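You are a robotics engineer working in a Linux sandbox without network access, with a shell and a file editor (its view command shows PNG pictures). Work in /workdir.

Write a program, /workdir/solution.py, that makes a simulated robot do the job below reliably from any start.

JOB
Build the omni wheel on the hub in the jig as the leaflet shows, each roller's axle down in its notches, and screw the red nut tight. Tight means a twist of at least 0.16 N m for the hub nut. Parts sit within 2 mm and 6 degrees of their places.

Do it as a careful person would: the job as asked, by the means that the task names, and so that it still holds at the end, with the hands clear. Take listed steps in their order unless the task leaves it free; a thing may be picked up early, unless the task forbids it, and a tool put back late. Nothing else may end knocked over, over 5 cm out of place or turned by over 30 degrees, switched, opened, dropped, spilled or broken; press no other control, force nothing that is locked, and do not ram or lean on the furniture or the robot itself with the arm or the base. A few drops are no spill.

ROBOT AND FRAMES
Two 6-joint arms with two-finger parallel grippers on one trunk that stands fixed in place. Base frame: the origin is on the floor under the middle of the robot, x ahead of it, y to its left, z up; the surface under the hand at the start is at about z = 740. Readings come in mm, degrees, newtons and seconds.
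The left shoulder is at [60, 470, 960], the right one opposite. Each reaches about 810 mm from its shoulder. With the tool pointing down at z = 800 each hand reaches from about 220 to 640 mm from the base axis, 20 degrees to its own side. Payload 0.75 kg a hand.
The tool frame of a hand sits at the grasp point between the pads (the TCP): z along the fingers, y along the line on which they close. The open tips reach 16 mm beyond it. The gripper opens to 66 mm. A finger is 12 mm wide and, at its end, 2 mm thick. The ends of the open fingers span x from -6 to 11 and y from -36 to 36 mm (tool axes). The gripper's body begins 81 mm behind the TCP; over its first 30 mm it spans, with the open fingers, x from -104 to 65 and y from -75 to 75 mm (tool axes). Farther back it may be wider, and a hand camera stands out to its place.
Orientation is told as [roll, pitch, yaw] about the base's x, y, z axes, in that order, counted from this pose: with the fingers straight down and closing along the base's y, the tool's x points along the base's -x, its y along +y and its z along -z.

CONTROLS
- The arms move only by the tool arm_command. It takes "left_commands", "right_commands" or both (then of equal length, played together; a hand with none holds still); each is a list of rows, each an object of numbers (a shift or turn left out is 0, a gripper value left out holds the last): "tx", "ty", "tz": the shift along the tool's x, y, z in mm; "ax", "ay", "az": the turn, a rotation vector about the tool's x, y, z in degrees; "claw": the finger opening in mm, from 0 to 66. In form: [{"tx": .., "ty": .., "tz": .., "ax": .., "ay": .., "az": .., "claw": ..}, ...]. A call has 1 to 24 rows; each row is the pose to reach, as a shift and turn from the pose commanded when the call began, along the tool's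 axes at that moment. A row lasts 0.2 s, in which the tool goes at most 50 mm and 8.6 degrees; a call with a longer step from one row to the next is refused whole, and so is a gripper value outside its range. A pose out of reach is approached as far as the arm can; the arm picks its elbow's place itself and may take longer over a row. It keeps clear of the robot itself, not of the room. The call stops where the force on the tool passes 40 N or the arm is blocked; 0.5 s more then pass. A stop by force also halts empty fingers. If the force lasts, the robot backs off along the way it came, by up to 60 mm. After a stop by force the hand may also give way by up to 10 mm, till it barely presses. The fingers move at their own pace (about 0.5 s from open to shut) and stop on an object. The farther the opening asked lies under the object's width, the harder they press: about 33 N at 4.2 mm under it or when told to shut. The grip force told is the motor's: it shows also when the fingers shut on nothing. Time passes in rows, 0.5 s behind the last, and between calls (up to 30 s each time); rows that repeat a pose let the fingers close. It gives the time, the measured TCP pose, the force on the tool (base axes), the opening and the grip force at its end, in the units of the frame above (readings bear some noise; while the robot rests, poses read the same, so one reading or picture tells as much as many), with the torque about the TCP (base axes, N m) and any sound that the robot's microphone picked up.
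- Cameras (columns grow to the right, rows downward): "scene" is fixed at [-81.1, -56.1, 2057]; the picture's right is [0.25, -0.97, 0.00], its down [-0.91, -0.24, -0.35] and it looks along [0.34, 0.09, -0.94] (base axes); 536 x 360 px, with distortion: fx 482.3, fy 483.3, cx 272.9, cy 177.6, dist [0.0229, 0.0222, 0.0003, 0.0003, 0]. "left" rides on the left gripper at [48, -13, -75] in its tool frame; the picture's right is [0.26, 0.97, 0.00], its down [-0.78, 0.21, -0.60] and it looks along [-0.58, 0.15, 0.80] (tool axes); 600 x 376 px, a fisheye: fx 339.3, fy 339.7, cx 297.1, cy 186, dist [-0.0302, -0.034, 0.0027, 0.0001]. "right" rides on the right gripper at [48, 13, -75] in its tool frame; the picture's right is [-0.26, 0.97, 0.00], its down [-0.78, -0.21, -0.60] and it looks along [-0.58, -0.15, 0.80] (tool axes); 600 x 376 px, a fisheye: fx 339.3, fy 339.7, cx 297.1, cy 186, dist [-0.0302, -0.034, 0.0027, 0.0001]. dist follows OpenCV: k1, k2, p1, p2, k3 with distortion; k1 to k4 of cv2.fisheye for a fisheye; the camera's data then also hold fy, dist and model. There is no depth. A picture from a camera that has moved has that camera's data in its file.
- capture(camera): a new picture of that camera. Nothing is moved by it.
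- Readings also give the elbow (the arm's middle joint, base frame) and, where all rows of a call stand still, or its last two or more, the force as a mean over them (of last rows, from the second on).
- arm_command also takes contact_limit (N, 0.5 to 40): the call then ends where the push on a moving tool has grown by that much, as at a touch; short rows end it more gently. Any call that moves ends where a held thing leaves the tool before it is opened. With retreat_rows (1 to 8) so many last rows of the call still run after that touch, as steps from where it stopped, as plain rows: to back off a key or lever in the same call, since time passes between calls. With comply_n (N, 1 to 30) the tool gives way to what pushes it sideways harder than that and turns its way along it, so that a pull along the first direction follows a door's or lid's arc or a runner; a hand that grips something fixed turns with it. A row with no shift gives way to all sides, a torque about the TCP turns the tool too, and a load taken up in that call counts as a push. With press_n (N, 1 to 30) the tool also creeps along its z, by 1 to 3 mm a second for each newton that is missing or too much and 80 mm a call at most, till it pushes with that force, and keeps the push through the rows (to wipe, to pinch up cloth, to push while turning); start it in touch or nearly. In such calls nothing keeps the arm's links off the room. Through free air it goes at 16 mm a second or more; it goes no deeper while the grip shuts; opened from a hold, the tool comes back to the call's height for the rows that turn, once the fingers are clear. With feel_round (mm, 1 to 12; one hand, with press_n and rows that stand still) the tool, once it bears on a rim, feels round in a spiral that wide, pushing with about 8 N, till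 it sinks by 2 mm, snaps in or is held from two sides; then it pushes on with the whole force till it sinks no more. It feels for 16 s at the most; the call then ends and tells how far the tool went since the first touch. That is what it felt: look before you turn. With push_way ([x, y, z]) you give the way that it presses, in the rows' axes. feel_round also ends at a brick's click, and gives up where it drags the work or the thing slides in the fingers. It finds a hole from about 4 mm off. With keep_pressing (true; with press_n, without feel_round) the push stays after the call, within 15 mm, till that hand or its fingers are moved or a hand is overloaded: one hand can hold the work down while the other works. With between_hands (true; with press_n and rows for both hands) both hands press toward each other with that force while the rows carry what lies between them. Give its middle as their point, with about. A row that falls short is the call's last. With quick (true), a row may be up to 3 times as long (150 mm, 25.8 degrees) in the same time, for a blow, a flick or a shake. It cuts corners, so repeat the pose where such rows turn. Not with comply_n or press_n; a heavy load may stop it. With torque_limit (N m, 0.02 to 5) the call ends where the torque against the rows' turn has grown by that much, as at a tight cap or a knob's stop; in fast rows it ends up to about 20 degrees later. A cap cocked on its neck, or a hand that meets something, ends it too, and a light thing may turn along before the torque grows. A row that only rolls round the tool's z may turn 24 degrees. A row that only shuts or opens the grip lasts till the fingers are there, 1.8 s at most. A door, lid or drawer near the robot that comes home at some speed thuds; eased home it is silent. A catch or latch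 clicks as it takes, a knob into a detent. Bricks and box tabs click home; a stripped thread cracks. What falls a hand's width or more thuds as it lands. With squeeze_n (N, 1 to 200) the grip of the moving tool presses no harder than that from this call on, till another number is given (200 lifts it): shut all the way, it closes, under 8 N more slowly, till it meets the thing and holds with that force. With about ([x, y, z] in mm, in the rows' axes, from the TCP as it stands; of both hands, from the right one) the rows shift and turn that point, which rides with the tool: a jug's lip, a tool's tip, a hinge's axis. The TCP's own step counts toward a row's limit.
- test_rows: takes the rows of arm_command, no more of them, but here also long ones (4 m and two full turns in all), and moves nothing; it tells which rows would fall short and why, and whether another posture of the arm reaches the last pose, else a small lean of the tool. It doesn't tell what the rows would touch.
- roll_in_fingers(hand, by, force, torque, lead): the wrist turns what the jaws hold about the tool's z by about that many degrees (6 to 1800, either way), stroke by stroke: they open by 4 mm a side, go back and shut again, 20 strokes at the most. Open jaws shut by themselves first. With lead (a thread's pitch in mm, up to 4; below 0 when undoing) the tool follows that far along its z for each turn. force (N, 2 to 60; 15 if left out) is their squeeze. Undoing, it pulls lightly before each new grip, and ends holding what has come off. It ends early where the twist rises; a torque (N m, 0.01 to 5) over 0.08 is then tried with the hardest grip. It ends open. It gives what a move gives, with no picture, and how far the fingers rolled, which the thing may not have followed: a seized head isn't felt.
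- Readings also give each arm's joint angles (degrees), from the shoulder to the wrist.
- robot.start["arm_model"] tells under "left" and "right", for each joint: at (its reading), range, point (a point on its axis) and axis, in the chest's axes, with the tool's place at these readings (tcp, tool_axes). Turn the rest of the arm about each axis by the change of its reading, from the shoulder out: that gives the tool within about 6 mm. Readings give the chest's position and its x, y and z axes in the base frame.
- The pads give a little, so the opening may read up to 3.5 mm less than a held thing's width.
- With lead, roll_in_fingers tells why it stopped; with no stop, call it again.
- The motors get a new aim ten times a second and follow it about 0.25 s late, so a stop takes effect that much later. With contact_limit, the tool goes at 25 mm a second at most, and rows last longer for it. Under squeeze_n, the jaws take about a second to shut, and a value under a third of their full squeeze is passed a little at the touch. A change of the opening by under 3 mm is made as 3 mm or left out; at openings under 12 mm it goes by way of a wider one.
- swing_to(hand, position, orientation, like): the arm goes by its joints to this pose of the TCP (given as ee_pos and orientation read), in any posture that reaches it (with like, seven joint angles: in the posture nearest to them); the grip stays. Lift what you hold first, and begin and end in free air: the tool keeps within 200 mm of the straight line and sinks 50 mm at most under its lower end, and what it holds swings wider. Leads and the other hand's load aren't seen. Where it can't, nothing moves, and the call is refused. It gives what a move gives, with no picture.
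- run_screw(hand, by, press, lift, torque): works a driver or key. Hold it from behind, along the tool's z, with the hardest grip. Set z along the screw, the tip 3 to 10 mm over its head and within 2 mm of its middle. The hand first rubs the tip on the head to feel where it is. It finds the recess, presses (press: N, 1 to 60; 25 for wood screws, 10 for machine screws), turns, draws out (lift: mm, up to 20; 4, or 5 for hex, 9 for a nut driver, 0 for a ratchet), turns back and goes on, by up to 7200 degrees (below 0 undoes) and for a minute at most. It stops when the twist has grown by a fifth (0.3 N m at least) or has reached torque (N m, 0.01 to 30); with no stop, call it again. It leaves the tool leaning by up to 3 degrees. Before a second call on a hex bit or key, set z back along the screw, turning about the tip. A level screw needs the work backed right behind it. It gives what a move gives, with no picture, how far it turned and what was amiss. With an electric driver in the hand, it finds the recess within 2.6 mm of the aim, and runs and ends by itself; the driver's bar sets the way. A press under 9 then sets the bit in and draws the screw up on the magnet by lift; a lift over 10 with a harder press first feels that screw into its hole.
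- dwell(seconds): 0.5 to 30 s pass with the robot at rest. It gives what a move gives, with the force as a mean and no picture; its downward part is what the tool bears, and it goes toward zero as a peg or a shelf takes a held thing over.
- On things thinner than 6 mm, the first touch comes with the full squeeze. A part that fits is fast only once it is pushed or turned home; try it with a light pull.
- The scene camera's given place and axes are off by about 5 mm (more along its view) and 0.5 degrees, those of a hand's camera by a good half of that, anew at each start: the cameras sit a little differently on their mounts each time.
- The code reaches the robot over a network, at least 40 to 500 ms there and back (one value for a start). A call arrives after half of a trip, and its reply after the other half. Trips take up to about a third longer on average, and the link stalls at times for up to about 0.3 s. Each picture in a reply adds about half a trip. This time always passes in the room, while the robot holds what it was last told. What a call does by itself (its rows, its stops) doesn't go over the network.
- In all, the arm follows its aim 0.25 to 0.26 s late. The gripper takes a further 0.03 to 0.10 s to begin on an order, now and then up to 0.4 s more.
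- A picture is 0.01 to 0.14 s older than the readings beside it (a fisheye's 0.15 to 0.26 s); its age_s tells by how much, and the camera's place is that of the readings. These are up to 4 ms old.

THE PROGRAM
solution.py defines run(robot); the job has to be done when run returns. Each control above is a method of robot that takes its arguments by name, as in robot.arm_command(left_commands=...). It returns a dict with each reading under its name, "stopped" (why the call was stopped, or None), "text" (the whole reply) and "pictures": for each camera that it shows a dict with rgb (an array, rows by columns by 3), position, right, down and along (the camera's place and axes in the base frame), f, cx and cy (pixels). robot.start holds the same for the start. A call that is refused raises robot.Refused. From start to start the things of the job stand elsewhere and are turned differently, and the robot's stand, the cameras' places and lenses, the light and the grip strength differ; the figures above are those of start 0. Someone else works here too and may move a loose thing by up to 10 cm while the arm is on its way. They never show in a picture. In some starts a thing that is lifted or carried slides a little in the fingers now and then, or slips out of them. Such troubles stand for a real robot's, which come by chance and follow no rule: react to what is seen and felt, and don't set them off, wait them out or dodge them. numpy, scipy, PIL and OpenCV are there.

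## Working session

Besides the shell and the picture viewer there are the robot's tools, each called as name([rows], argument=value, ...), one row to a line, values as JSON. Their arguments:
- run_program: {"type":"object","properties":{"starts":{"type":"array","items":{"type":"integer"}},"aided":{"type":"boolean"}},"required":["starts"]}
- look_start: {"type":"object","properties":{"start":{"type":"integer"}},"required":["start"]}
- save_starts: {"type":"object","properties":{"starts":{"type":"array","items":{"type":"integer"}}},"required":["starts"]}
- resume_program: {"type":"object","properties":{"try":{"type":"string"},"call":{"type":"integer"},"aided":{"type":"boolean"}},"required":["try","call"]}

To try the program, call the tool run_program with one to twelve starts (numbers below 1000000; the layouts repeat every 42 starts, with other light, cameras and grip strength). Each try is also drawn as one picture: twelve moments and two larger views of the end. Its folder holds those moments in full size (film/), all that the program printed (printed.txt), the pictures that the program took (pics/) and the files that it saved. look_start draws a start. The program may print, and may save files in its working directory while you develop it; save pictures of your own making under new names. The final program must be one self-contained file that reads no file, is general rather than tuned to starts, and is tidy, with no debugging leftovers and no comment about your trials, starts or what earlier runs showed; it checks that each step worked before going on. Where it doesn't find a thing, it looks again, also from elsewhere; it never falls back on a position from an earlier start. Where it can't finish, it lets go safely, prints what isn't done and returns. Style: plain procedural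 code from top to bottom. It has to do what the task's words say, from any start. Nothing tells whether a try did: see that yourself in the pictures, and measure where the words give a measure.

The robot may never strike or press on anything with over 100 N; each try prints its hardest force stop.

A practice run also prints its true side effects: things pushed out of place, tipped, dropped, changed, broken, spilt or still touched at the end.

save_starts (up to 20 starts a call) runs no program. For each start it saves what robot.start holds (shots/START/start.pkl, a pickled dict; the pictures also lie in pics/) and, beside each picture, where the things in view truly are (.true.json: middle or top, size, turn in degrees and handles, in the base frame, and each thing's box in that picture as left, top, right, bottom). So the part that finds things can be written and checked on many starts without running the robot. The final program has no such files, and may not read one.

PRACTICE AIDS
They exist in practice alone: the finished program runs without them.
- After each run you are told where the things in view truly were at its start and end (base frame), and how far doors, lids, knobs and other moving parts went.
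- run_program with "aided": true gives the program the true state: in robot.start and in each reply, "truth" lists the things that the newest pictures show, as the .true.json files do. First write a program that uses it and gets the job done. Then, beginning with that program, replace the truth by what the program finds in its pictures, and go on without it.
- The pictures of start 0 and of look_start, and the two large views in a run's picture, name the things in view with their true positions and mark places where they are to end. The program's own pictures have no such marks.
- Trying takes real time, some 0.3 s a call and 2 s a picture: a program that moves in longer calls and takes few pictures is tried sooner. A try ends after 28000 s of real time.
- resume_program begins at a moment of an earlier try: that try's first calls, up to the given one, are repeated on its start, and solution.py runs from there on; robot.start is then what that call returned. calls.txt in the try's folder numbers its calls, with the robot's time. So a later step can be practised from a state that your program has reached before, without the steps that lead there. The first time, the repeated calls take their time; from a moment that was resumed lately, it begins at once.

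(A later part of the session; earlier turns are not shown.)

```bash
cd /workdir && cat src/a_geom.py src/b_parts.py src/c_vision.py
```

```text
"""Builds the omni wheel on the hub in the jig: notched plate, eight rollers, star plate, nut.

The scene camera maps the table. Each part is then measured with a hand camera by fitting its
outline, taken, measured again in the fingers and lowered into place against a fresh measurement
of the wheel. Lengths are in mm, angles in degrees, and poses are 4 x 4 matrices.
"""
from types import SimpleNamespace

import cv2
import numpy as np
from numpy.linalg import inv, norm
from scipy.spatial import ConvexHull
from scipy.spatial.transform import Rotation

TABLE = 740.0
UP = np.array([0.0, 0.0, 1.0])
HANDS = ("left", "right")
SHOULDERS = {"left": np.array([60.0, 470.0, 960.0]), "right": np.array([60.0, -470.0, 960.0])}

job = SimpleNamespace()  # all that is known about the robot and the table during a run


class Trouble(Exception):
    """The job cannot be carried on."""


# ------------------------------------------------------------------ poses and solids

def pose(rotation=np.eye(3), place=(0, 0, 0)):
    frame = np.zeros(np.broadcast_shapes(np.shape(rotation)[:-2], np.shape(place)[:-1]) + (4, 4))
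    frame[..., :3, :3], frame[..., :3, 3], frame[..., 3, 3] = rotation, place, 1
    return frame


def shift(place):
    return pose(place=place)


def spin(axis, degrees):
    angles = np.radians(degrees)
    frame = pose(place=np.zeros(np.shape(angles) + (3,)))
    first, second = {"x": (1, 2), "y": (2, 0), "z": (0, 1)}[axis]
    frame[..., first, first] = frame[..., second, second] = np.cos(angles)
    frame[..., second, first], frame[..., first, second] = np.sin(angles), -np.sin(angles)
    return frame


def turn_between(first, second):
    """The rotation vector, in the outer axes, that turns the first pose into the second."""
    return Rotation.from_matrix(second[:3, :3] @ first[:3, :3].T).as_rotvec(degrees=True)


def turned(frame, vector):
    """The pose turned about its own origin by a rotation vector in the outer axes."""
    return pose(Rotation.from_rotvec(vector, degrees=True).as_matrix() @ frame[:3, :3], frame[:3, 3])


def placed(frame, points):
    offset = frame[..., None, :3, 3] if frame.ndim > 2 else frame[:3, 3]
    return points @ np.swapaxes(frame[..., :3, :3], -1, -2) + offset


def unit(vectors):
    return vectors / (norm(vectors, axis=-1, keepdims=True) + 1e-12)


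def grid(*axes):
    return np.stack(np.meshgrid(*axes, indexing="ij"), -1).reshape(-1, len(axes)).astype(float)


def spread(limit, step):
    return step * np.arange(-int(limit / step), int(limit / step) + 1)


def level(outline, z):
    return np.c_[np.array(outline, float), np.full(len(outline), z)]


def circle(radius, count=32, start=0.0):
    angles = np.radians(start) + np.linspace(0, 2 * np.pi, count, endpoint=False)
    return radius * np.c_[np.cos(angles), np.sin(angles)]


def oblong(x, y):
    return np.array([(x, y), (-x, y), (-x, -y), (x, -y)], float)


def loop(outline, z):
    return level(np.vstack([outline, outline[:1]]), z)


def uprights(outline, low, high):
    return list(np.stack([level(outline, low), level(outline, high)], 1))


def solid(*corners):
    """A convex body as (planes, corners); the planes' values are negative inside it."""
    corners = np.vstack(corners).astype(float)
    return np.unique(ConvexHull(corners).equations.round(5), axis=0), corners


def prism(outline, low, high):
    return solid(level(outline, low), level(outline, high))


def solids_at(frame, solids):
    back = inv(frame)
    return [(planes @ back, placed(frame, corners)) for planes, corners in solids]


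def hidden(points, eye, solids, slack):
    """Which points the solids, each shrunk by slack, hide from the eye."""
    covered = np.zeros(len(points), bool)
    for planes, _ in solids:
        rate = (eye - points) @ planes[:, :3].T + 1e-9
        crossing = -(points @ planes[:, :3].T + planes[:, 3] + slack) / rate
        covered |= np.where(rate < 0, crossing, 0).max(1).clip(0) < np.where(rate > 0, crossing, 1).min(1).clip(None, 1)
    return covered


def clearance(frames, points, solids, enough):
    """For each pose, how far the points that ride on it stay from the solids, up to enough."""
    cloud = placed(frames, points).reshape(-1, 3)
    order = np.argsort(cloud[:, 2])
    x, y, z = cloud[order].T.copy()
    gaps = np.full(len(cloud), float(enough))
    for planes, corners in solids:
        low, high = corners.min(0) - enough, corners.max(0) + enough
        end = np.searchsorted(z, high[2])
        near = order[:end][(x[:end] > low[0]) & (x[:end] < high[0]) & (y[:end] > low[1]) & (y[:end] < high[1])]
        gaps[near] = np.minimum(gaps[near], (planes[:, :3] @ cloud[near].T + planes[:, 3:]).max(0))
    return gaps.reshape(len(frames), len(points)).min(1)


def traced(lines, step=2.0):
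    """Points along the polylines, with the direction of the line at each."""
    starts = np.vstack([line[:-1] for line in lines])
    spans = np.vstack([np.diff(line, axis=0) for line in lines])
    counts = np.maximum(1, np.round(norm(spans, axis=1) / step)).astype(int)
    which = np.repeat(np.arange(len(starts)), counts)
    shares = np.concatenate([(np.arange(count) + 0.5) / count for count in counts])
    return starts[which] + shares[:, None] * spans[which], unit(spans)[which]


# ------------------------------------------------------------------ the parts and the gripper
# The origin of the hub, a plate or the nut is the middle of its underside; a plate's x points
# through a pocket. The origin of a roller is its middle, and its y is the axle.

FLANGE_TOP, SHANK_TOP, STUD_TOP = 31.8, 62.8, 75.7
NOTCHED_HEIGHT, STAR_HEIGHT, NUT_HEIGHT = 14.6, 16.0, 14.5
SEAT = (50.0, 0.0, 11.5)  # the middle of a roller whose axle is down in the notches
BARREL = np.array([(-10.6, 10.25), (-9.85, 11.05), (-7.5, 11.4), (-5, 11.65), (-2.5, 11.8), (0, 11.85),
                   (2.5, 11.8), (5, 11.65), (7.5, 11.4), (9.85, 11.05), (10.6, 10.25)])  # (y, radius)
TIP = 15.3  # the finger tips along the tool's z
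TIPS = np.array([3.3, 0.0, TIP])  # the point midway between them, in the tool's axes
TIPS_DOWN = spin("y", 180) @ shift(-TIPS)  # the tool pointing down with that point at the origin


def part(name, lines, solids, **more):
    edges = traced(lines)
    usual = dict(radius=max((norm(corners[:, :2], axis=1).max() for _, corners in solids), default=0),
                 edges=lambda eye: edges, dark=False, rough=False, lift=0.0, axis=2, least_share=0.55, viewing=80,
                 doubt=(15, 15, 15, 5, 5, 8), doubt_in_hand=(4, 4, 4, 5, 5, 5))
    return SimpleNamespace(name=name, solids=solids, **{**usual, **more})


def boss_grasps(height, yaws):
    """Tool poses that take a round boss of this height by its sides, at several leans."""
    return np.array([shift(UP * (height + 5 * np.sin(np.radians(abs(lean))))) @ spin("z", yaw) @ spin("y", lean) @ TIPS_DOWN
                     for yaw in yaws for lean in range(-45, 50, 5)])


def with_mirror(half):
    """The outline of a plate's arm from its half; the arm's middle lies at 22.5 degrees."""
    half = np.array(half, float)
    return np.vstack([half, (half @ np.array([[1, 1], [1, -1]]) / np.sqrt(2))[::-1]])


def on_arm(x):
    return x, x * np.tan(np.pi / 8)


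def make_plate(name, arm_lines, arm_solids, height):
    """A plate from one of its eight arms: a disc with a round boss and a square hole."""
    turns = spin("z", np.arange(0, 360, 45))
    lines = [placed(turn, line) for turn in turns for line in arm_lines]
    lines += [loop(circle(17), height), loop(circle(17), 3.7), loop(oblong(8.15, 8.15), height)]
    solids = [body for turn in turns for body in solids_at(turn, arm_solids)]
    solids += [prism(circle(40.2, 8, 22.5), 0, 3.7), prism(circle(17, 24), 0, height)]
    grasps = boss_grasps(height - 8.5, range(0, 90, 10))
    return part(name, lines, solids, height=height, twins=turns[::2], bulk=prism(circle(61, 16), 0, height),
                grasps=grasps, widths=np.full(len(grasps), 34.0), yaws=range(0, 90, 5),
                shell=np.vstack([level(circle(radius, 24), z) for radius in (20, 40, 60) for z in (0, height)]))


def make_notched_plate():
    top, side = NOTCHED_HEIGHT, 11.75
    inner = with_mirror([(33.9, side), (46.4, side), on_arm(46.4)])
    outer = with_mirror([on_arm(53.75), (53.75, side), (58.4, side), on_arm(55.5)])
    stop = with_mirror([(48, 17), (52.5, 17), on_arm(52.5)])
    foot = with_mirror([(37.2, side), (58.4, side), on_arm(55.5)])
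    floor = with_mirror([(48, side), (52.5, side)])
    pocket = np.array([(37.2, -side), (37.2, side)])
    lines = [loop(inner, top), level(outer, top), level(stop, top), level(foot, 0), level(pocket, 0), level(pocket, 3.7),
             level(floor[:2], 9.8), level(floor[2:], 9.8), *uprights(outer[[2, 5]], 0, top), *uprights(inner[[0, 5]], 3.7, top)]
    solids = [prism(inner, 0, top), prism(outer[:4], 0, top), prism(outer[4:], 0, top), prism(stop, 0, top),
              prism(np.vstack([inner, outer]), 0, 9.4)]
    return make_plate("notched plate", lines, solids, top)


def make_star_plate():
    arm = with_mirror([(37.2, 12.05), (58.5, 12.05), on_arm(55.45)])
    lines = [level(np.vstack([(37.2, -12.05), arm]), z) for z in (0, 3.85)]
    return make_plate("star plate", lines, [prism(arm, 0, 3.85)], STAR_HEIGHT)


def make_hub():
    base, block, shank, chamfer = oblong(39.8, 49.65), oblong(21.95, 21.95), oblong(8.05, 8.05), oblong(6.1, 6.1)
    lines = [loop(base, 0), loop(base, 4.7), loop(block, 4.7), loop(block, 26), *uprights(block, 4.7, 26),
             loop(circle(23.65), FLANGE_TOP), loop(shank, FLANGE_TOP), loop(shank, 60.2), *uprights(shank, FLANGE_TOP, 60.2),
             loop(chamfer, SHANK_TOP), loop(circle(4.05, 16), STUD_TOP)]
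    lines += [loop(circle(3.3, 12) + bolt, 6.9) for bolt in oblong(30.1, 40.2)]
    solids = [prism(base, 0, 4.7), prism(block, 0, 26), prism(circle(23.65, 24), 26, FLANGE_TOP),
              solid(level(shank, 0), level(shank, 60.2), level(chamfer, SHANK_TOP)),
              solid(level(circle(5, 12), 0), level(circle(5, 12), STUD_TOP - 1), level(circle(4.05, 12), STUD_TOP))]
    return part("hub", lines, solids, least_share=0.45)


def make_nut():
    """A knurled disc on a narrow collar."""
    lines = [loop(circle(16, 64), NUT_HEIGHT), loop(circle(16, 64), 5.1), loop(circle(5.45, 32), NUT_HEIGHT)]
    bulk = prism(circle(16, 24), 0, NUT_HEIGHT)
    grasps = boss_grasps(4.0, [0])
    return part("nut", lines, [prism(circle(16, 32), 5.1, NUT_HEIGHT)], twins=spin("z", np.arange(0, 360, 10)), bulk=bulk,
                grasps=grasps, widths=np.full(len(grasps), 32.0), shell=bulk[1], yaws=[0], viewing=50, least_share=0.62,
                doubt=(15, 15, 15, 3, 3, 0.01), doubt_in_hand=(3, 3, 3, 3, 3, 0.01))


def make_hub_top():
    """What shows of the hub above a plate."""
    shank = oblong(8.05, 8.05)
    lines = [loop(shank, 60.2), *uprights(shank, 46, 60.2), loop(oblong(6.1, 6.1), SHANK_TOP), loop(circle(4.05, 16), STUD_TOP)]
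    return part("hub top", lines, make_hub().solids)


def barrel_outline(eye, ends=True):
    """The silhouette of a roller as the eye sees it: both flanks and the rims of its ends."""
    y, radius = BARREL[1:-1].T
    bearing, distance = np.arctan2(eye[2], eye[0]), np.hypot(eye[0], eye[2])
    graze = np.arccos(np.clip((radius + np.gradient(radius, y) * (eye[1] - y)) / distance, -1, 1))
    lines = [np.c_[radius * np.cos(bearing + side * graze), y, radius * np.sin(bearing + side * graze)] for side in (1, -1)]
    for end, (rim, shoulder) in ((-1, BARREL[:2]), (1, BARREL[:-3:-1])) if ends else ():
        beyond = end * (eye[1] - rim[0])
        y, radius = shoulder if abs(beyond) > distance else rim
        angles = bearing + np.pi * (beyond > 0) + np.linspace(-1.25, 1.25, 17)
        lines.append(np.c_[radius * np.cos(angles), np.full(17, y), radius * np.sin(angles)])
    return traced(lines, 1.2)


def make_roller():
    def rings(profile, count):
        return np.vstack([level(circle(radius, count), y)[:, [0, 2, 1]] for y, radius in profile])

    body, axle = solid(rings(BARREL[[0, 2, 8, 10]], 16)), solid(rings([(-16.5, 1.5), (16.5, 1.5)], 6))
    across = [spin("z", 90) @ spin("y", lean) @ shift((-lean / 25, 0, -4)) @ TIPS_DOWN for lean in range(-50, 55, 5)]
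    slants = np.vstack([(0, 0), grid((45, 70, 110, 135), (-55, -45, -35, -25, 25, 35, 45, 55))])
    rough = [spin("z", yaw) @ spin("y", lean) @ shift((0, 0, -2)) @ TIPS_DOWN for yaw, lean in slants]
    rolls = spin("y", np.arange(0, 360, 5))
    return part("roller", [axle[1]], [axle, body], edges=barrel_outline, dark=True, lift=12.0, axis=1,
                twins=np.vstack([rolls, rolls @ spin("z", 180)]), bulk=prism(circle(16, 12), -12, 12),
                grasps=np.array(across + rough), rough=np.arange(len(across + rough)) >= len(across),
                widths=np.r_[[24.0] * len(across), 33, [28.5] * (len(rough) - 1)],
                shell=np.vstack([body[1], axle[1]]), yaws=range(0, 180, 12), viewing=50, least_share=0.6,
                doubt=(15, 15, 15, 3, 0.01, 15), doubt_in_hand=(0.7, 3, 3, 2, 0.01, 1))


def finger_section(opening, side, back):
    """The corners of a finger's cross-section, this far back from its tip."""
    far, near = -1.35 - 0.353 * back, 8.5 + 0.198 * back
    inner, outer = opening / 2 + 0.096 * back, opening / 2 + 1.7 + 0.436 * back
    return level([(far, side * inner), (near, side * inner), (near, side * outer), (far, side * outer)], TIP - back)


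def finger_solids(opening):
    """The fingers and their mounts, which hide part of a hand's picture."""
    fingers = [solid(finger_section(opening, side, 0), finger_section(opening, side, 96)) for side in (1, -1)]
    mounts = [prism(oblong(25, 12) + (2, side * (opening / 2 + 18)), -81, -47) for side in (1, -1)]
    return fingers + mounts


def finger_edges(opening):
    """The edges of the fingers that the hand's own camera sees."""
    lines = []
    for side in (1, -1):
        def edge(corner, *backs):
            return np.array([finger_section(opening, side, back)[corner] for back in backs])
        lines += [finger_section(opening, side, 0)[:2], edge(0, 1.5, 45), edge(1, 10, 30), edge(2, 2, 28)]
    return part("fingers", lines, [])


def gripper_points(opening):
    """Points on the fingers, the body and the camera, for keeping them clear of things."""
    backs = (0, 1.5, 3, 5, 7.5, 10, 14, 19, 25, 32, 40, 50, 62, 78)
    sections = [finger_section(opening, side, back) for side in (1, -1) for back in backs]
    fingers = [traced([np.vstack([section, section[:1]])], 6 + (TIP - section[0, 2]) / 8)[0] for section in sections]
    body = grid(np.linspace(-104, 65, 5), np.linspace(-75, 75, 5), [-81])
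    return np.vstack(sections + fingers + [body, level(oblong(16, 28) + (48, 0), -64)])


HUB, HUB_TOP, NOTCHED, STAR = make_hub(), make_hub_top(), make_notched_plate(), make_star_plate()
NUT, ROLLER = make_nut(), make_roller()
FLANKS = SimpleNamespace(**{**vars(ROLLER), "edges": lambda eye: barrel_outline(eye, ends=False)})  # of a seated roller


# ------------------------------------------------------------------ finding outlines in pictures

def camera_pose(picture):
    axes = np.c_[picture["right"], picture["down"], picture["along"]]
    return pose(Rotation.from_matrix(axes).as_matrix(), picture["position"])


def make_view(picture, camera, blockers=()):
    """A picture with the pose of its camera and the solids that are in its way."""
    rgb = picture["rgb"].astype(np.float32)
    return SimpleNamespace(lens=picture, camera=camera, rgb=rgb, smooth=cv2.GaussianBlur(rgb, (0, 0), 0.7),
                           blockers=list(blockers))


def project(view, points):
    lens, k = view.lens, view.lens["dist"]
    x, y, z = np.moveaxis(placed(inv(view.camera), points), -1, 0)
    off_axis = np.hypot(x, y) + 1e-9
    angle = np.minimum(np.arctan2(off_axis, z), 1.3)
    if lens["model"] == "fisheye":
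        scale = angle * np.polyval([k[3], k[2], k[1], k[0], 1], angle ** 2) / off_axis
    else:
        scale = np.tan(angle) * np.polyval([k[4], k[1], k[0], 1], np.minimum(np.tan(angle) ** 2, 1)) / off_axis
    return np.stack([lens["cx"] + lens["f"] * scale * x, lens["cy"] + lens["fy"] * scale * y], -1)


def sampled(image, pixels):
    pixels = pixels.astype(np.float32)
    return cv2.remap(image, pixels[..., 0], pixels[..., 1], cv2.INTER_LINEAR)


def in_picture(view, pixels):
    return (pixels > 5).all(1) & (pixels < np.array(view.rgb.shape[1::-1]) - 6).all(1)


def visible_edges(view, model, frame, blockers):
    """The model's edge points that show in the view, their pixels, and the edges' normals there."""
    eye = view.camera[:3, 3]
    points, tangents = model.edges(placed(inv(frame), eye))
    world = placed(frame, points)
    pixels = project(view, world)
    normals = unit(project(view, placed(frame, points + 0.1 * tangents)) - pixels)[:, ::-1] * (1, -1)
    if model.dark:
        normals *= np.sign(((pixels - project(view, frame[:3, 3])) * normals).sum(1))[:, None]
    keep = np.flatnonzero(in_picture(view, pixels))
    keep = keep[~hidden(world[keep], eye, view.blockers, -1.2)]
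    keep = keep[~hidden(world[keep], eye, blockers, -0.4)]
    keep = keep[~hidden(world[keep], eye, solids_at(frame, model.solids), 0.5 if model.dark else 0.15)]
    return points[keep], pixels[keep], normals[keep]


def nearest_edges(view, pixels, normals, reach, dark):
    """How far along each normal the picture has an edge, and whether it has one within reach."""
    steps = spread(reach + 1, 0.5)
    line = pixels[:, None] + steps[:, None] * normals[:, None]
    along = (normals[:, ::-1] * (1, -1))[:, None]
    colours = sum(sampled(view.smooth, line + side * along) for side in (-1, 0, 1)) / 3
    change = colours[:, 2:] - colours[:, :-2]
    slope = change.sum(2).clip(0) / np.sqrt(3) if dark else norm(change, axis=2)
    strength = slope / np.sqrt(4 * colours[:, 1:-1].mean(2) + 32)
    before, here, after = slope[:, :-2], slope[:, 1:-1], slope[:, 2:]
    peaks = np.where((here >= before) & (here >= after), strength[:, 1:-1], 0)
    steps = steps[2:-2]
    best = np.arange(len(pixels)), (np.sqrt(peaks.clip(0, 1)) * np.exp(-0.5 * (steps / reach) ** 2)).argmax(1)
    between = 0.25 * (before - after)[best] / np.minimum((before - 2 * here + after)[best], -1e-6)
    return steps[best[1]] + between.clip(-0.25, 0.25), peaks[best] > 0.18


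def fit(view, model, guess, blockers, doubt, reaches=(6, 4, 3, 2, 2)):
    """Moves the guessed pose until the model's edges lie on the picture's.

    doubt tells how far the guess may be off, along and about its own axes. The result holds the
    pose, the number of edge points that agree with the picture and their share of those in view.
    """
    def moved(values):
        return guess @ pose(Rotation.from_rotvec(values[3:], degrees=True).as_matrix(), values[:3])

    values, pull = np.zeros(6), np.diag(1 / np.square(np.array(doubt, float)))
    for reach in reaches:
        points, pixels, normals = visible_edges(view, model, moved(values), blockers)
        if len(points) < 10:
            return SimpleNamespace(pose=guess, count=0, share=0.0)
        offsets, found = nearest_edges(view, pixels, normals, reach, model.dark)
        slopes = np.stack([((project(view, placed(moved(values + 0.01 * axis), points)) - pixels) * normals).sum(1) / 0.01
                           for axis in np.eye(6)], 1)
        change = np.zeros(6)
        for scale in np.geomspace(reach / 2, reach / 5, 6):
            weights = found / (1 + ((slopes @ change - offsets) / scale) ** 2)
            change = np.linalg.solve(slopes.T * weights @ slopes + pull, slopes.T @ (weights * offsets) - pull @ values)
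        values = values + change
    agree = found & (abs(slopes @ change - offsets) < 0.8)
    return SimpleNamespace(pose=moved(values), count=int(agree.sum()), share=float(agree.mean()))


def edge_directions(image, dark, blur):
    """A complex picture of the edges' directions; doubled angles unless the dark side counts."""
    tone = cv2.GaussianBlur(np.sqrt(image + 8), (0, 0), 0.8)
    slope = (cv2.Sobel(tone, cv2.CV_32F, 1, 0) + 1j * cv2.Sobel(tone, cv2.CV_32F, 0, 1)) / 8
    if dark:
        field = slope.sum(2) / (abs(slope.sum(2)) + 0.8)
    else:
        field = (slope ** 2).sum(2) / ((abs(slope) ** 2).sum(2) + 0.03)
    return cv2.GaussianBlur(np.dstack([field.real, field.imag]).astype(np.float32), (0, 0), blur)


def search(view, model, guesses, shifts, blockers, doubt, tries=4, blur=2.0):
    """Slides each guessed pose over the shifts, fits the most promising ones and gives the best."""
    field = edge_directions(view.rgb, model.dark, blur)
    ranked = []
    for guess in guesses:
        points, _, normals = visible_edges(view, model, guess, blockers)
        if len(points) < 10:
            continue
        some = slice(None, None, 1 + len(points) // 200)
        way = (normals[some] @ (1, 1j)) ** (1 if model.dark else 2)
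        met = sampled(field, project(view, placed(guess, points[some]) + shifts[:, None]))
        scores = (met[..., 0] * way.real + met[..., 1] * way.imag).mean(1)
        for _ in range(2):
            best = shifts[scores.argmax()]
            ranked.append((scores.max(), shift(best) @ guess))
            scores[norm((shifts - best)[:, :2], axis=1) < 6] = -1
    ranked.sort(key=lambda entry: -entry[0])
    fits = [fit(view, model, frame, blockers, doubt, (3 * blur, 6, 4, 3, 2, 2)) for _, frame in ranked[:tries]]
    return max(fits, key=lambda result: result.share * result.count ** 0.3,
               default=SimpleNamespace(pose=guesses[0], count=0, share=0.0))


def blackness(view, frame, blockers):
    """The share of a roller's outline along which the picture is black inside and lighter outside."""
    _, pixels, normals = visible_edges(view, ROLLER, frame, blockers)
    inside, outside = sampled(view.smooth, np.array([pixels - 7 * normals, pixels + 7 * normals]))
    outside = outside.mean(1)
    return (inside.max(1) < np.minimum(0.45 * np.percentile(outside, 75), 0.8 * outside)).mean()


def in_sight(view, points, blockers):
    eye = view.camera[:3, 3]
    return points[in_picture(view, project(view, points)) & ~hidden(points, eye, view.blockers, -1.5) & ~hidden(points, eye, blockers, 0)]


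def axle_contrast(view, frame, blockers):
    """How clearly, from 0 to 1, the picture shows the ends of the axle of a roller at frame."""
    points = in_sight(view, placed(frame, grid([0], (-15, -13.5, 13.5, 15), [0])), blockers + solids_at(frame, ROLLER.solids[1:]))
    if not len(points):
        return 0.5
    across = unit(np.cross(frame[:3, 1], view.camera[:3, 3] - frame[:3, 3]))
    light = sampled(view.smooth, project(view, points[:, None] + spread(3, 0.25)[:, None] * across)).mean(2)
    ridge = abs(light[:, 3:-3] - (light[:, :-6] + light[:, 6:]) / 2).max(1)
    return np.mean(np.minimum(ridge / (0.12 * light.max(1) + 5), 1))


def bleached(view):
    """The view with all that has a colour made light, so that only black stands out."""
    colour = ((np.ptp(view.smooth, axis=2) / (view.smooth.max(2) + 15) - 0.22) / 0.1).clip(0, 1)[..., None]
    light = 0.6 * np.percentile(view.smooth.mean(2), 80)
    return make_view({**view.lens, "rgb": view.rgb + colour * (light - view.rgb).clip(0)}, view.camera, view.blockers)


def confirm_roller(view, first, height, blockers):
    """The best fit of a roller near a first one; its outline is nearly square, and dark neighbours blur it."""
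    def merit(seen):
        return seen.share + 0.4 * axle_contrast(view, seen.pose, blockers) - 0.008 * abs(seen.pose[2, 3] - height)

    fits, sight = [first], first.pose[:3, 3] - view.camera[:3, 3]
    for picture in (view, bleached(view)) if merit(first) < 1.2 else ():
        for yaw, rise in grid((0, 90), (-8, 0, 8)):
            start = shift(sight * (height + rise - first.pose[2, 3]) / sight[2]) @ first.pose
            fits.append(search(picture, ROLLER, [turned(start, UP * (yaw + more)) for more in spread(30, 10)],
                               grid(spread(5, 1), spread(5, 1), [0]), blockers, ROLLER.doubt, tries=1, blur=1.0))
    return max((seen for seen in fits if seen.count > 18 and blackness(view, seen.pose, blockers) > 0.78), key=merit,
               default=SimpleNamespace(pose=first.pose, count=0, share=0.0))
```

```bash
cd /workdir && cat src/d_survey.py src/e_motion.py src/f_plan.py
```

```text
# ------------------------------------------------------------------ the map of the table

CELL = 2.0
MAP_X, MAP_Y = np.arange(140, 900, CELL), np.arange(-660, 660, CELL)
MAP = grid(MAP_X, MAP_Y).reshape(len(MAP_X), len(MAP_Y), 2)


def from_above(view, height):
    """The picture spread out on the map at this height, in units of the table top's colour."""
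    top = sampled(view.rgb, project(view, np.dstack([MAP, np.full(MAP.shape[:2], TABLE + height)])))
    middle = top[(abs(MAP[..., 0] - 470) < 150) & (abs(MAP[..., 1]) < 300)] + 1
    middle = np.log(middle[middle.mean(1) > 0.5 * np.percentile(middle.mean(1), 80)])
    tints = (middle - middle.mean(1, keepdims=True))[::20]
    commonest = tints[(norm(tints[:, None] - tints[::4], axis=2) < 0.02).sum(1).argmax()]
    usual = np.exp(np.median(middle[norm(middle - middle.mean(1, keepdims=True) - commonest, axis=1) < 0.03], 0))
    return top / usual


def colours_of(top):
    """Masks for the colours that tell the things on the table apart."""
    light = top.mean(2)
    red, green, blue = np.moveaxis(top, 2, 0) / (3 * light + 0.05)
    yellow = (green - blue > 0.2) & (red - green < 0.2)
    return SimpleNamespace(blue=blue - red > 0.17, yellow=yellow, red=(red - green > 0.27) & ~yellow,
                           dark=(light < 0.42) & (np.ptp(top, axis=2) < 0.17),
                           tan=(red - blue > 0.11) & (red - green < 0.15) & ~yellow & (light > 0.5),
                           white=top.min(2) > 1.13, grey=(abs(red - blue) < 0.06) & (light > 0.55) & (light < 1.2))


def share_within(mask, inner, outer):
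    """For each cell, the mean of the mask over a ring around it."""
    radius = np.hypot(*np.meshgrid(*[spread(outer, CELL)] * 2))
    ring = ((radius >= inner) & (radius <= outer)).astype(np.float32)
    return cv2.filter2D(mask.astype(np.float32), -1, ring / ring.sum())


def peaks_of(scores, least, apart, count):
    scores, found = cv2.GaussianBlur(scores.astype(np.float32), (0, 0), 1), []
    while len(found) < count and scores.max() > least:
        found.append(MAP[np.unravel_index(scores.argmax(), scores.shape)])
        scores[norm(MAP - found[-1], axis=2) < apart] = 0
    return found


def large_patches(mask, trim, share=1.0):
    """The connected parts of the mask that have this share of the largest one's size; thin bits do not count."""
    brush = cv2.getStructuringElement(cv2.MORPH_ELLIPSE, (int(trim / CELL) | 1,) * 2)
    labels = cv2.connectedComponents(cv2.morphologyEx(mask.astype(np.uint8), cv2.MORPH_OPEN, brush))[1]
    sizes = np.bincount(labels.ravel(), minlength=2)
    return (labels > 0) & (sizes[labels] >= share * sizes[1:].max())


def filled_hull(mask):
    filled = np.zeros(mask.shape, np.uint8)
    if mask.any():
        cv2.fillConvexPoly(filled, cv2.convexHull(cv2.findNonZero(mask.astype(np.uint8))), 1)
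    return filled > 0


def leaflet_solids(sheet):
    """The leaflet as a wedge that stands on the sheet's near edge and leans back."""
    outline = cv2.approxPolyDP(cv2.convexHull(MAP[sheet].astype(np.float32)), 6, True)[:, 0].astype(float)
    sides = [side for side in zip(outline, np.roll(outline, 1, 0)) if abs(side[0][1] - side[1][1]) > 200]
    if not sides:
        return []
    foot = np.array(min(sides, key=lambda side: side[0][0] + side[1][0]))
    back = unit(foot[0] - foot[1])[::-1] * (1, -1)
    back *= np.sign(back[0])
    return [solid(level(foot, TABLE), level(foot + 200 * back, TABLE), level(foot + 115 * back, TABLE + 270))]


def map_table(view):
    """Notes the bare table top, the parts board and the leaflet; gives the area where parts may lie."""
    colours = colours_of(from_above(view, 3))
    sheet = filled_hull(large_patches(colours.white & (MAP[..., 0] > 450), 8))
    area = filled_hull(large_patches(colours.grey & ~sheet, 24, 0.15)) & ~sheet
    board = large_patches(colours_of(from_above(view, 9)).tan & area, 16)
    job.board = []
    if board.sum() * CELL ** 2 > 12000:
        job.board = [prism(cv2.boxPoints(cv2.minAreaRect(MAP[board].astype(np.float32))), TABLE - 20, TABLE + 9)]
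    job.fixtures = [prism(oblong(900, 900), TABLE - 200, TABLE)] + job.board + (leaflet_solids(sheet) if sheet.any() else [])
    job.room = CELL * cv2.distanceTransform((colours.grey & area).astype(np.uint8), cv2.DIST_L2, 5)
    return area


def floor_under(place):
    on_board = any((planes @ (*place[:2], TABLE, 1)).max() < 0 for planes, _ in job.board)
    return TABLE + 9 * on_board


def spot_hubs(view, area):
    """Poses at which the scene picture may show the hub, the likeliest first."""
    top = from_above(view, 20)
    colours = colours_of(top)
    other = colours.blue | colours.yellow | colours.red | colours.dark | ~area
    detail = np.minimum(norm(np.gradient(top.mean(2)), axis=0), 0.06) / 0.06
    scores = share_within(detail, 0, 34) - 2 * share_within(other, 0, 38)
    fits = [search(view, HUB, shift((*place, TABLE)) @ spin("z", np.arange(0, 180, 7.5)), grid(spread(24, 2), spread(24, 2), [0]),
                   [], (10, 10, 0.5, 0.2, 0.2, 10), tries=2, blur=0.8) for place in peaks_of(scores, 0.1, 60, 4)]
    return [result.pose for result in sorted(fits, key=lambda result: -result.share)]


def spot_parts(view, area):
    """The loose parts that the scene picture seems to show, as (model, place), the likeliest first."""
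    low, high = colours_of(from_above(view, 6)), colours_of(from_above(view, 12))
    plain = low.grey | low.tan
    nearness = np.interp(norm(MAP - job.hub.pose[:2, 3], axis=2), (370, 420, 470, 480), (1, 0.6, 0.5, 0))
    nearness *= np.minimum(*[norm(MAP - shoulder[:2], axis=2) for shoulder in SHOULDERS.values()]) < 810
    spotted = []
    for model, mask, inner, outer, count in ((NOTCHED, low.blue, 48, 68, 2), (STAR, low.yellow, 48, 68, 2),
                                             (NUT, low.red, 15, 24, 3), (ROLLER, high.dark, 11, 24, 11)):
        around = share_within(plain, outer, outer + 8)
        scores = (share_within(mask, 0, inner) - 0.5 * share_within(mask, outer, outer + 8)) * (around > 0.4) * area * nearness
        spotted += [(model, np.r_[place, floor_under(place) + model.lift]) for place in peaks_of(scores, 0.3, 1.8 * inner, count)]
    return spotted


# ------------------------------------------------------------------ moving the arms
# Each arm has three poses: its aim (what the motors are told), its reading, and its true pose,
# which is the reading corrected by what the hand's camera last saw of the hub or the wheel.

UPPER_ARM, FOREARM, HAND_LENGTH = 305.94, 300.0, 199.7
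FINGERS_DOWN = np.diag([-1.0, 1.0, -1.0])


def tool_at(hand, joints):
    """The tool's pose for waist, shoulder, elbow, and the wrist's roll, pitch and roll."""
    waist, shoulder, elbow, roll, pitch, twist = np.moveaxis(np.asarray(joints, float), -1, 0)
    return (shift(SHOULDERS[hand]) @ spin("z", waist) @ spin("y", shoulder) @ shift(UP * UPPER_ARM) @ spin("y", elbow)
            @ shift(UP * FOREARM) @ spin("z", roll) @ spin("y", pitch) @ spin("z", twist) @ shift(UP * HAND_LENGTH))


def joints_for(hand, tool, straightest=0.0):
    """The joints that give the tool's pose; out of reach, the elbow stays at its straightest."""
    x, y, z = np.moveaxis(tool[..., :3, 3] - HAND_LENGTH * tool[..., :3, 2] - SHOULDERS[hand], -1, 0)
    bend = (x * x + y * y + z * z - UPPER_ARM ** 2 - FOREARM ** 2) / (2 * UPPER_ARM * FOREARM)
    elbow = np.arccos(np.clip(bend, -1, np.cos(np.radians(straightest))))
    shoulder = np.arctan2(np.hypot(x, y), z) - np.arctan2(FOREARM * np.sin(elbow), UPPER_ARM + FOREARM * np.cos(elbow))
    waist, shoulder, elbow = np.degrees([np.arctan2(y, x), shoulder, elbow])
    wrist = spin("y", -shoulder - elbow) @ spin("z", -waist) @ tool
    angles = np.degrees([np.arctan2(wrist[..., 1, 2], wrist[..., 0, 2]), np.arccos(wrist[..., 2, 2].clip(-1, 1)),
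                         np.arctan2(wrist[..., 2, 1], -wrist[..., 2, 0])])
    return np.stack([waist, shoulder, elbow, *angles], -1)


def as_true(hand, reading):
    arm = job.arms[hand]
    return pose(arm.turn @ reading[..., :3, :3], reading[..., :3, 3] + arm.offset)


def as_read(hand, true):
    arm = job.arms[hand]
    return pose(arm.turn.T @ true[..., :3, :3], true[..., :3, 3] - arm.offset)


def tool_now(hand):
    return as_true(hand, job.arms[hand].reading)


def note_readings(reply):
    for hand, arm in job.arms.items():
        angles = Rotation.from_euler("xyz", reply[hand + "_orientation"], degrees=True)
        arm.reading = pose(angles.as_matrix() @ FINGERS_DOWN, reply[hand + "_ee_pos"])
        arm.opening, arm.force = reply[hand + "_gripper_width"], np.array(reply[hand + "_force"])
    return reply


def with_sag(hand, joints, rising):
    """The aim at which the soft arm comes to these joints; its shoulder lags most while it rises."""
    reach = norm((tool_at(hand, joints)[:3, 3] - SHOULDERS[hand])[:2])
    shoulder = 0.15 + 0.0035 * reach if rising else 0.0006 * reach
    return tool_at(hand, joints - np.array([0, shoulder, 0.5, 0, 0, 0]))


def swing(hand, aim):
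    """Moves by the joints in free air; this also fixes the aim that later rows count from."""
    angles = Rotation.from_matrix(aim[:3, :3] @ FINGERS_DOWN).as_euler("xyz", degrees=True)
    note_readings(job.robot.swing_to(hand=hand, position=aim[:3, 3].tolist(), orientation=angles.tolist()))
    job.arms[hand].aim = aim


def stay(hand):
    """Sets the aim to where the arm is, which lets go of any push."""
    swing(hand, with_sag(hand, joints_for(hand, job.arms[hand].reading, 12), False))


def send(hand, aims, claw=None, **options):
    """Plays the aims as rows and tells whether they ran to their end."""
    arm = job.arms[hand]
    path, last = [], arm.aim
    for aim in aims:
        step, turn = aim[:3, 3] - last[:3, 3], turn_between(last, aim)
        count = max(1, int(np.ceil(max(norm(step) / 45, norm(turn) / 7))))
        path += [shift(step * share) @ turned(last, turn * share) for share in np.arange(1, count + 1) / count]
        last = aim
    for first in range(0, len(path), 24):
        rows = []
        for aim in path[first:first + 24]:
            change = inv(arm.aim) @ aim
            values = np.r_[change[:3, 3], Rotation.from_matrix(change[:3, :3]).as_rotvec(degrees=True)]
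            rows.append(dict(zip(("tx", "ty", "tz", "ax", "ay", "az"), values.tolist())))
            if claw is not None:
                rows[-1]["claw"] = float(claw)
        reply = note_readings(job.robot.arm_command(**{hand + "_commands": rows}, **options))
        arm.aim, arm.stopped = aim, reply["stopped"] or ""
        if reply["stopped"] or "out of reach" in reply["text"]:
            stay(hand)
            return False
    return True


def follow(hand, path, claw=None, **options):
    """Takes the tool through true poses, allowing for the arm's sag."""
    joints = joints_for(hand, np.array([job.arms[hand].reading, *as_read(hand, np.array(path))]), 13)
    rising = np.diff(joints[:, 1]) < -0.05
    job.arms[hand].sway = 0
    return send(hand, [with_sag(hand, *step) for step in zip(joints[1:], rising)], claw, **options)


def move_straight(hand, step, claw=None):
    """A straight move that begins gently, for leaving a tight place."""
    shares = np.linspace(0, 1, 3 + int(norm(step) / 8))[1:] ** 1.5
    return follow(hand, shift(shares[:, None] * step) @ tool_now(hand), claw)


def nudge(hand, step):
    """Shifts the aim by a small step without turning it; a sideways reversal first takes up the waist's friction."""
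    arm = job.arms[hand]
    sideways = np.cross(UP, arm.reading[:3, 3] - SHOULDERS[hand])
    sway = step @ unit(sideways)
    if abs(sway) > 0.25:
        step = step + (np.sign(sway) - arm.sway) * 0.0017 * sideways
        arm.sway = np.sign(sway)
    return send(hand, [shift(step) @ arm.aim])


def obstacles(but=None, give=0.0):
    """The solids of everything on the table; loose rollers, which can be pushed aside, count as smaller by give."""
    things = [thing for thing in job.things if thing is not but and all(thing is not arm.held for arm in job.arms.values())]
    return job.fixtures + [(planes + (0, 0, 0, give * (thing.model is ROLLER and not thing.fitted)), corners) for thing in things
                           for planes, corners in solids_at(thing.pose, thing.model.solids if thing.measured else [thing.model.bulk])]


def travel(hand, goal, claw=None):
    """Goes to a true pose over whatever is in the way, no higher than needed, and arrives from above."""
    arm = job.arms[hand]
    start = tool_now(hand)
    ends = joints_for(hand, np.array([arm.reading, as_read(hand, goal)]), 13)
    count = 4 * int(np.ceil(max(abs(ends[1] - ends[0]) / (3.2, 4, 7, 6.5, 6.5, 6.5)) + 1e-3))
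    path = as_true(hand, tool_at(hand, np.linspace(*ends, count + 1)))
    path[:, 2, 3] = np.linspace(start[2, 3], goal[2, 3], count + 1)

    points = np.vstack([gripper_points(opening) for opening in {arm.opening, claw or arm.opening}])
    if arm.held:
        points = np.vstack([points, placed(arm.in_hand, arm.held.model.shell)])
    lifts = np.arange(0, 200, 10)
    gaps = clearance((shift(lifts[:, None, None] * UP) @ path).reshape(-1, 4, 4), points, obstacles(), 18).reshape(len(lifts), -1)
    run = np.r_[0, np.cumsum(norm(np.diff(placed(path, points[::10]), axis=0), axis=2).max(1))]
    wanted = np.minimum(np.minimum(gaps[0, 0] + 0.4 * run, gaps[0, -1] + 0.4 * (run[-1] - run)), 17) - 0.5
    needed = lifts[(gaps < wanted).sum(0).clip(None, len(lifts) - 1)]
    needed = (needed - 0.7 * (abs(run - run[:, None]) - 25).clip(0)).max(1)

    route = shift(needed[:, None] * UP) @ path
    route = [*route[0 if needed[0] > 3 else 4:-1:4], shift(UP * max(needed[-1], 9)) @ goal, shift(UP * 4) @ goal, goal, goal]
    arm.parked = False
    return follow(hand, route, claw)


def park_pose(hand, waist=45):
    return tool_at(hand, (waist if hand == "left" else -waist, -25, 120, 0, 85, 0))


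def park(hand):
    """Takes the hand up and aside, out of the other's way and out of the scene camera's view."""
    if not job.arms[hand].parked:
        travel(hand, as_true(hand, park_pose(hand)))
        job.arms[hand].parked = True


def use(hand):
    park("left" if hand == "right" else "right")


def lead_point(hand):
    """Where the origin of the hand's load is; with no load, the point between the finger tips."""
    arm = job.arms[hand]
    return placed(tool_now(hand), arm.in_hand[:3, 3] if arm.held else TIPS)


def glide(hand, goal, way, until, stride=3.5, steer=0.6, push=6):
    """Steps the lead point along the way toward its goal, until it is that far short of it.

    Each step corrects the drift across the way, toward and away from the shoulder only gently, as
    the elbow jumps when it reverses. A point that is held up is pushed with some newtons and then
    relieved. The result is how far short it ended.
    """
    arm = job.arms[hand]
    outward = unit((goal - SHOULDERS[hand]) * (1, 1, 0))
    lag, free = 0.0, np.clip(arm.force[2], 3, 6)
    for _ in range(30):
        here = lead_point(hand)
        short = (goal - here) @ way
        if short < until + 0.8 or lag > 3 + push or lag > 3 and arm.force[2] > free + push:
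            break
        step = min(stride, short - until)
        across = steer * (goal - here - short * way)
        across -= (across @ outward - np.clip(across @ outward, -0.3 * step, 0.3 * step)) * outward
        if not nudge(hand, step * way + across):
            lag = 0.0
            break
        lag = max(0.0, lag + step + (here - lead_point(hand)) @ way)
    if lag > 6 or lag > 3 and arm.force[2] > free + 3:
        nudge(hand, -lag * way)
    return float((goal - lead_point(hand)) @ way)


def set_claw(hand, opening, **options):
    send(hand, [job.arms[hand].aim], opening, **options)


# ------------------------------------------------------------------ choosing grasps

SPARES = np.array([18.0, 12.0, 6.0])  # how much wider than a part the fingers may open,
SPARE_COSTS = np.array([0.0, 0.7, 3.0])  # and what each choice costs
STROKE_STEP = 6  # degrees between the poses of a stroke that turns the nut


def posture_costs(hand, tools):
    """How awkward each true pose is for the arm; infinite where it cannot take it."""
    _, shoulder, elbow, roll, pitch, twist = joints_for(hand, as_read(hand, tools)).T
    lean = np.degrees(np.arccos(-tools[:, 2, 2].clip(-1, 1)))
    off_trunk = norm((tools[:, :3, 3] - HAND_LENGTH * tools[:, :3, 2])[:, :2], axis=1)
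    costs = ((lean / 20) ** 2 + ((45 - elbow).clip(0) / 9) ** 2 + ((35 - pitch).clip(0) / 8) ** 2 + (twist / 170) ** 2
             + ((abs(twist) - 150).clip(0) / 10) ** 2 + ((275 - off_trunk).clip(0) / 20) ** 2)
    possible = (elbow > 18) & (shoulder < 79) & (pitch > 15) & (pitch < 120) & (abs(roll) < 110) & (abs(twist) < 168)
    return np.where(possible & (lean < 60) & (off_trunk > 238), costs, np.inf)


def solids_around(thing, frame):
    """What the fingers have to keep clear of while they hold the thing at frame; for a plate, all of it but its boss."""
    return obstacles(thing, thing.give) + (solids_at(frame, thing.model.solids[:-1]) if thing.model in (NOTCHED, STAR) else [])


def grasp_options(hand, thing, frame, grasps=None):
    """For each grasp of the thing at frame: its cost, the best of the equivalent tool poses, and how wide to open."""
    model, solids = thing.model, solids_around(thing, frame)
    grasps, widths = (model.grasps, model.widths) if grasps is None else (grasps, np.array([job.arms[hand].opening + 1]))
    tools = frame @ model.twins @ grasps[:, None]
    posture = posture_costs(hand, tools.reshape(-1, 4, 4)).reshape(tools.shape[:2])
    gaps = np.zeros(posture.shape + (len(SPARES),))
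    for width in np.unique(widths):
        which = np.isfinite(posture) & (widths == width)[:, None]
        gaps[which] = clearance(tools[which], gripper_points(width), solids, 4)[:, None]
        which &= gaps[..., 0] > 0.3
        for index, spare in enumerate(SPARES):
            gaps[which, index] = clearance(tools[which], gripper_points(width + spare), solids, 4).clip(None, gaps[which, index])
    costs = posture[..., None] + np.where(gaps > 0.3, 0.4 * (4 - gaps) ** 2, np.inf) + SPARE_COSTS
    twin, spare = np.divmod(costs.reshape(len(grasps), -1).argmin(1), len(SPARES))
    each = np.arange(len(grasps))
    return costs[each, twin, spare], tools[each, twin], widths + SPARES[spare]


def place_options(hand, thing, frame, grasps=None):
    """Costs and tool poses for letting go of the thing just over frame."""
    costs, tools, _ = grasp_options(hand, thing, shift(UP * 3) @ frame, grasps)
    return costs, shift(UP * -3) @ tools


def make_plan(cost, hand, picks, places, seat):
    index = (picks[0] + places[0]).argmin()
    return SimpleNamespace(cost=cost + picks[0][index] + places[0][index], hand=hand, pick=picks[1][index],
                           opening=picks[2][index], grasp=index, place=places[1][index], seat=seat)


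def free_spots(thing):
    """Poses on the bare table, between the two arms, at which the thing could be put down."""
    model, room = thing.model, job.room
    for other in job.things:
        if other is not thing:
            room = np.minimum(room, norm(MAP - other.pose[:2, 3], axis=2) - other.model.radius)
    scores = (room > model.radius + 8) * (1 + np.minimum(room - model.radius, 30) / 30 - norm(MAP - (330, 0), axis=2) / 500)
    return [shift((*spot, TABLE + model.lift)) @ spin("z", yaw) for spot in peaks_of(scores, 0.05, 50, 5) for yaw in model.yaws[::4]]


def plan_relay(thing, picks, seats):
    """The best way to put the thing down at a place from which a hand can take it on to one of the seats."""
    best = SimpleNamespace(cost=np.inf)
    for frame in free_spots(thing):
        onward = {hand: grasp_options(hand, thing, frame)[0] for hand in HANDS}
        rest = min((onward[hand] + seat.options[hand][0]).min() - seat.urgency for seat in seats for hand in HANDS)
        for hand in HANDS:
            if rest + picks[hand][0].min() < best.cost:
                plan = make_plan(rest, hand, picks[hand], place_options(hand, thing, frame), None)
                plan.spot = frame
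                best = min(best, plan, key=lambda option: option.cost)
    return best


def plan_move(thing, seats):
    """The best way to bring the thing to one of the seats; if no hand can well do it in one go, its first leg.

    A plan without a seat puts the thing down on the table.
    """
    picks = {hand: grasp_options(hand, thing, thing.pose) for hand in HANDS}
    direct = min((make_plan(0.7 * job.arms[hand].parked - seat.urgency, hand, picks[hand], seat.options[hand], seat)
                  for seat in seats for hand in HANDS), key=lambda plan: plan.cost)
    if direct.cost < 9 + 10 * thing.moves:
        return direct
    relay = plan_relay(thing, picks, seats)
    return relay if relay.cost + 4 + 10 * thing.moves < direct.cost else direct


def stroke_options(hand, seat, grasps):
    """For each grasp of the nut at the seat, the cost and the tool poses of its best clockwise stroke.

    A good stroke begins in an easy posture and runs on for long.
    """
    tools = seat @ spin("z", -np.arange(0, 720, STROKE_STEP)) @ grasps[:, None]
    posture = posture_costs(hand, tools.reshape(-1, 4, 4))
    posture[clearance(tools.reshape(-1, 4, 4), gripper_points(50), job.fixtures, 15) < 12] = np.inf
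    posture = posture.reshape(tools.shape[:2])
    ahead = np.zeros(posture.shape, int)
    for index in range(ahead.shape[1] - 2, -1, -1):
        ahead[:, index] = (ahead[:, index + 1] + 1) * (posture[:, index + 1] < 7.5)
    costs = np.where(ahead > 4, 0.6 * posture + 400 / (STROKE_STEP * ahead + 1), np.inf)
    return costs.min(1), [poses[first:first + count[first] + 1] for poses, count, first in zip(tools, ahead, costs.argmin(1))]


def make_seat(thing, frame):
    """A place on the wheel with each hand's options for it; the harder it is, the more urgent."""
    if thing.model is NUT:
        options = {hand: stroke_options(hand, frame, NUT.grasps) for hand in HANDS}
    else:
        options = {hand: place_options(hand, thing, frame) for hand in HANDS}
    for costs, _ in options.values():
        costs[thing.model.rough] = np.inf
    least = min(costs.min() for costs, _ in options.values())
    return SimpleNamespace(pose=frame, options=options, urgency=1.2 * least if np.isfinite(least) else 0.0)


def viewpoint(hand, place, distance):
    """An easy tool pose from which the hand's camera sees the place, this far beyond the finger tips."""
    leans = spin("z", np.arange(0, 360, 15))[:, None] @ spin("y", np.arange(0, 55, 5)) @ spin("z", -np.arange(0, 360, 15))[:, None]
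    tools = (shift(place) @ leans.reshape(-1, 1, 4, 4) @ spin("z", np.arange(0, 360, 30)) @ TIPS_DOWN
             @ shift((0.2 * distance - 5, 0, -distance))).reshape(-1, 4, 4)
    costs = posture_costs(hand, tools) + (tools[:, 2, 0] + 0.2) * 2
    best = np.argsort(costs)[:150]
    costs = costs[best] + (25 - clearance(tools[best], gripper_points(50), obstacles(), 25))
    return costs.min(), tools[best[costs.argmin()]]
```

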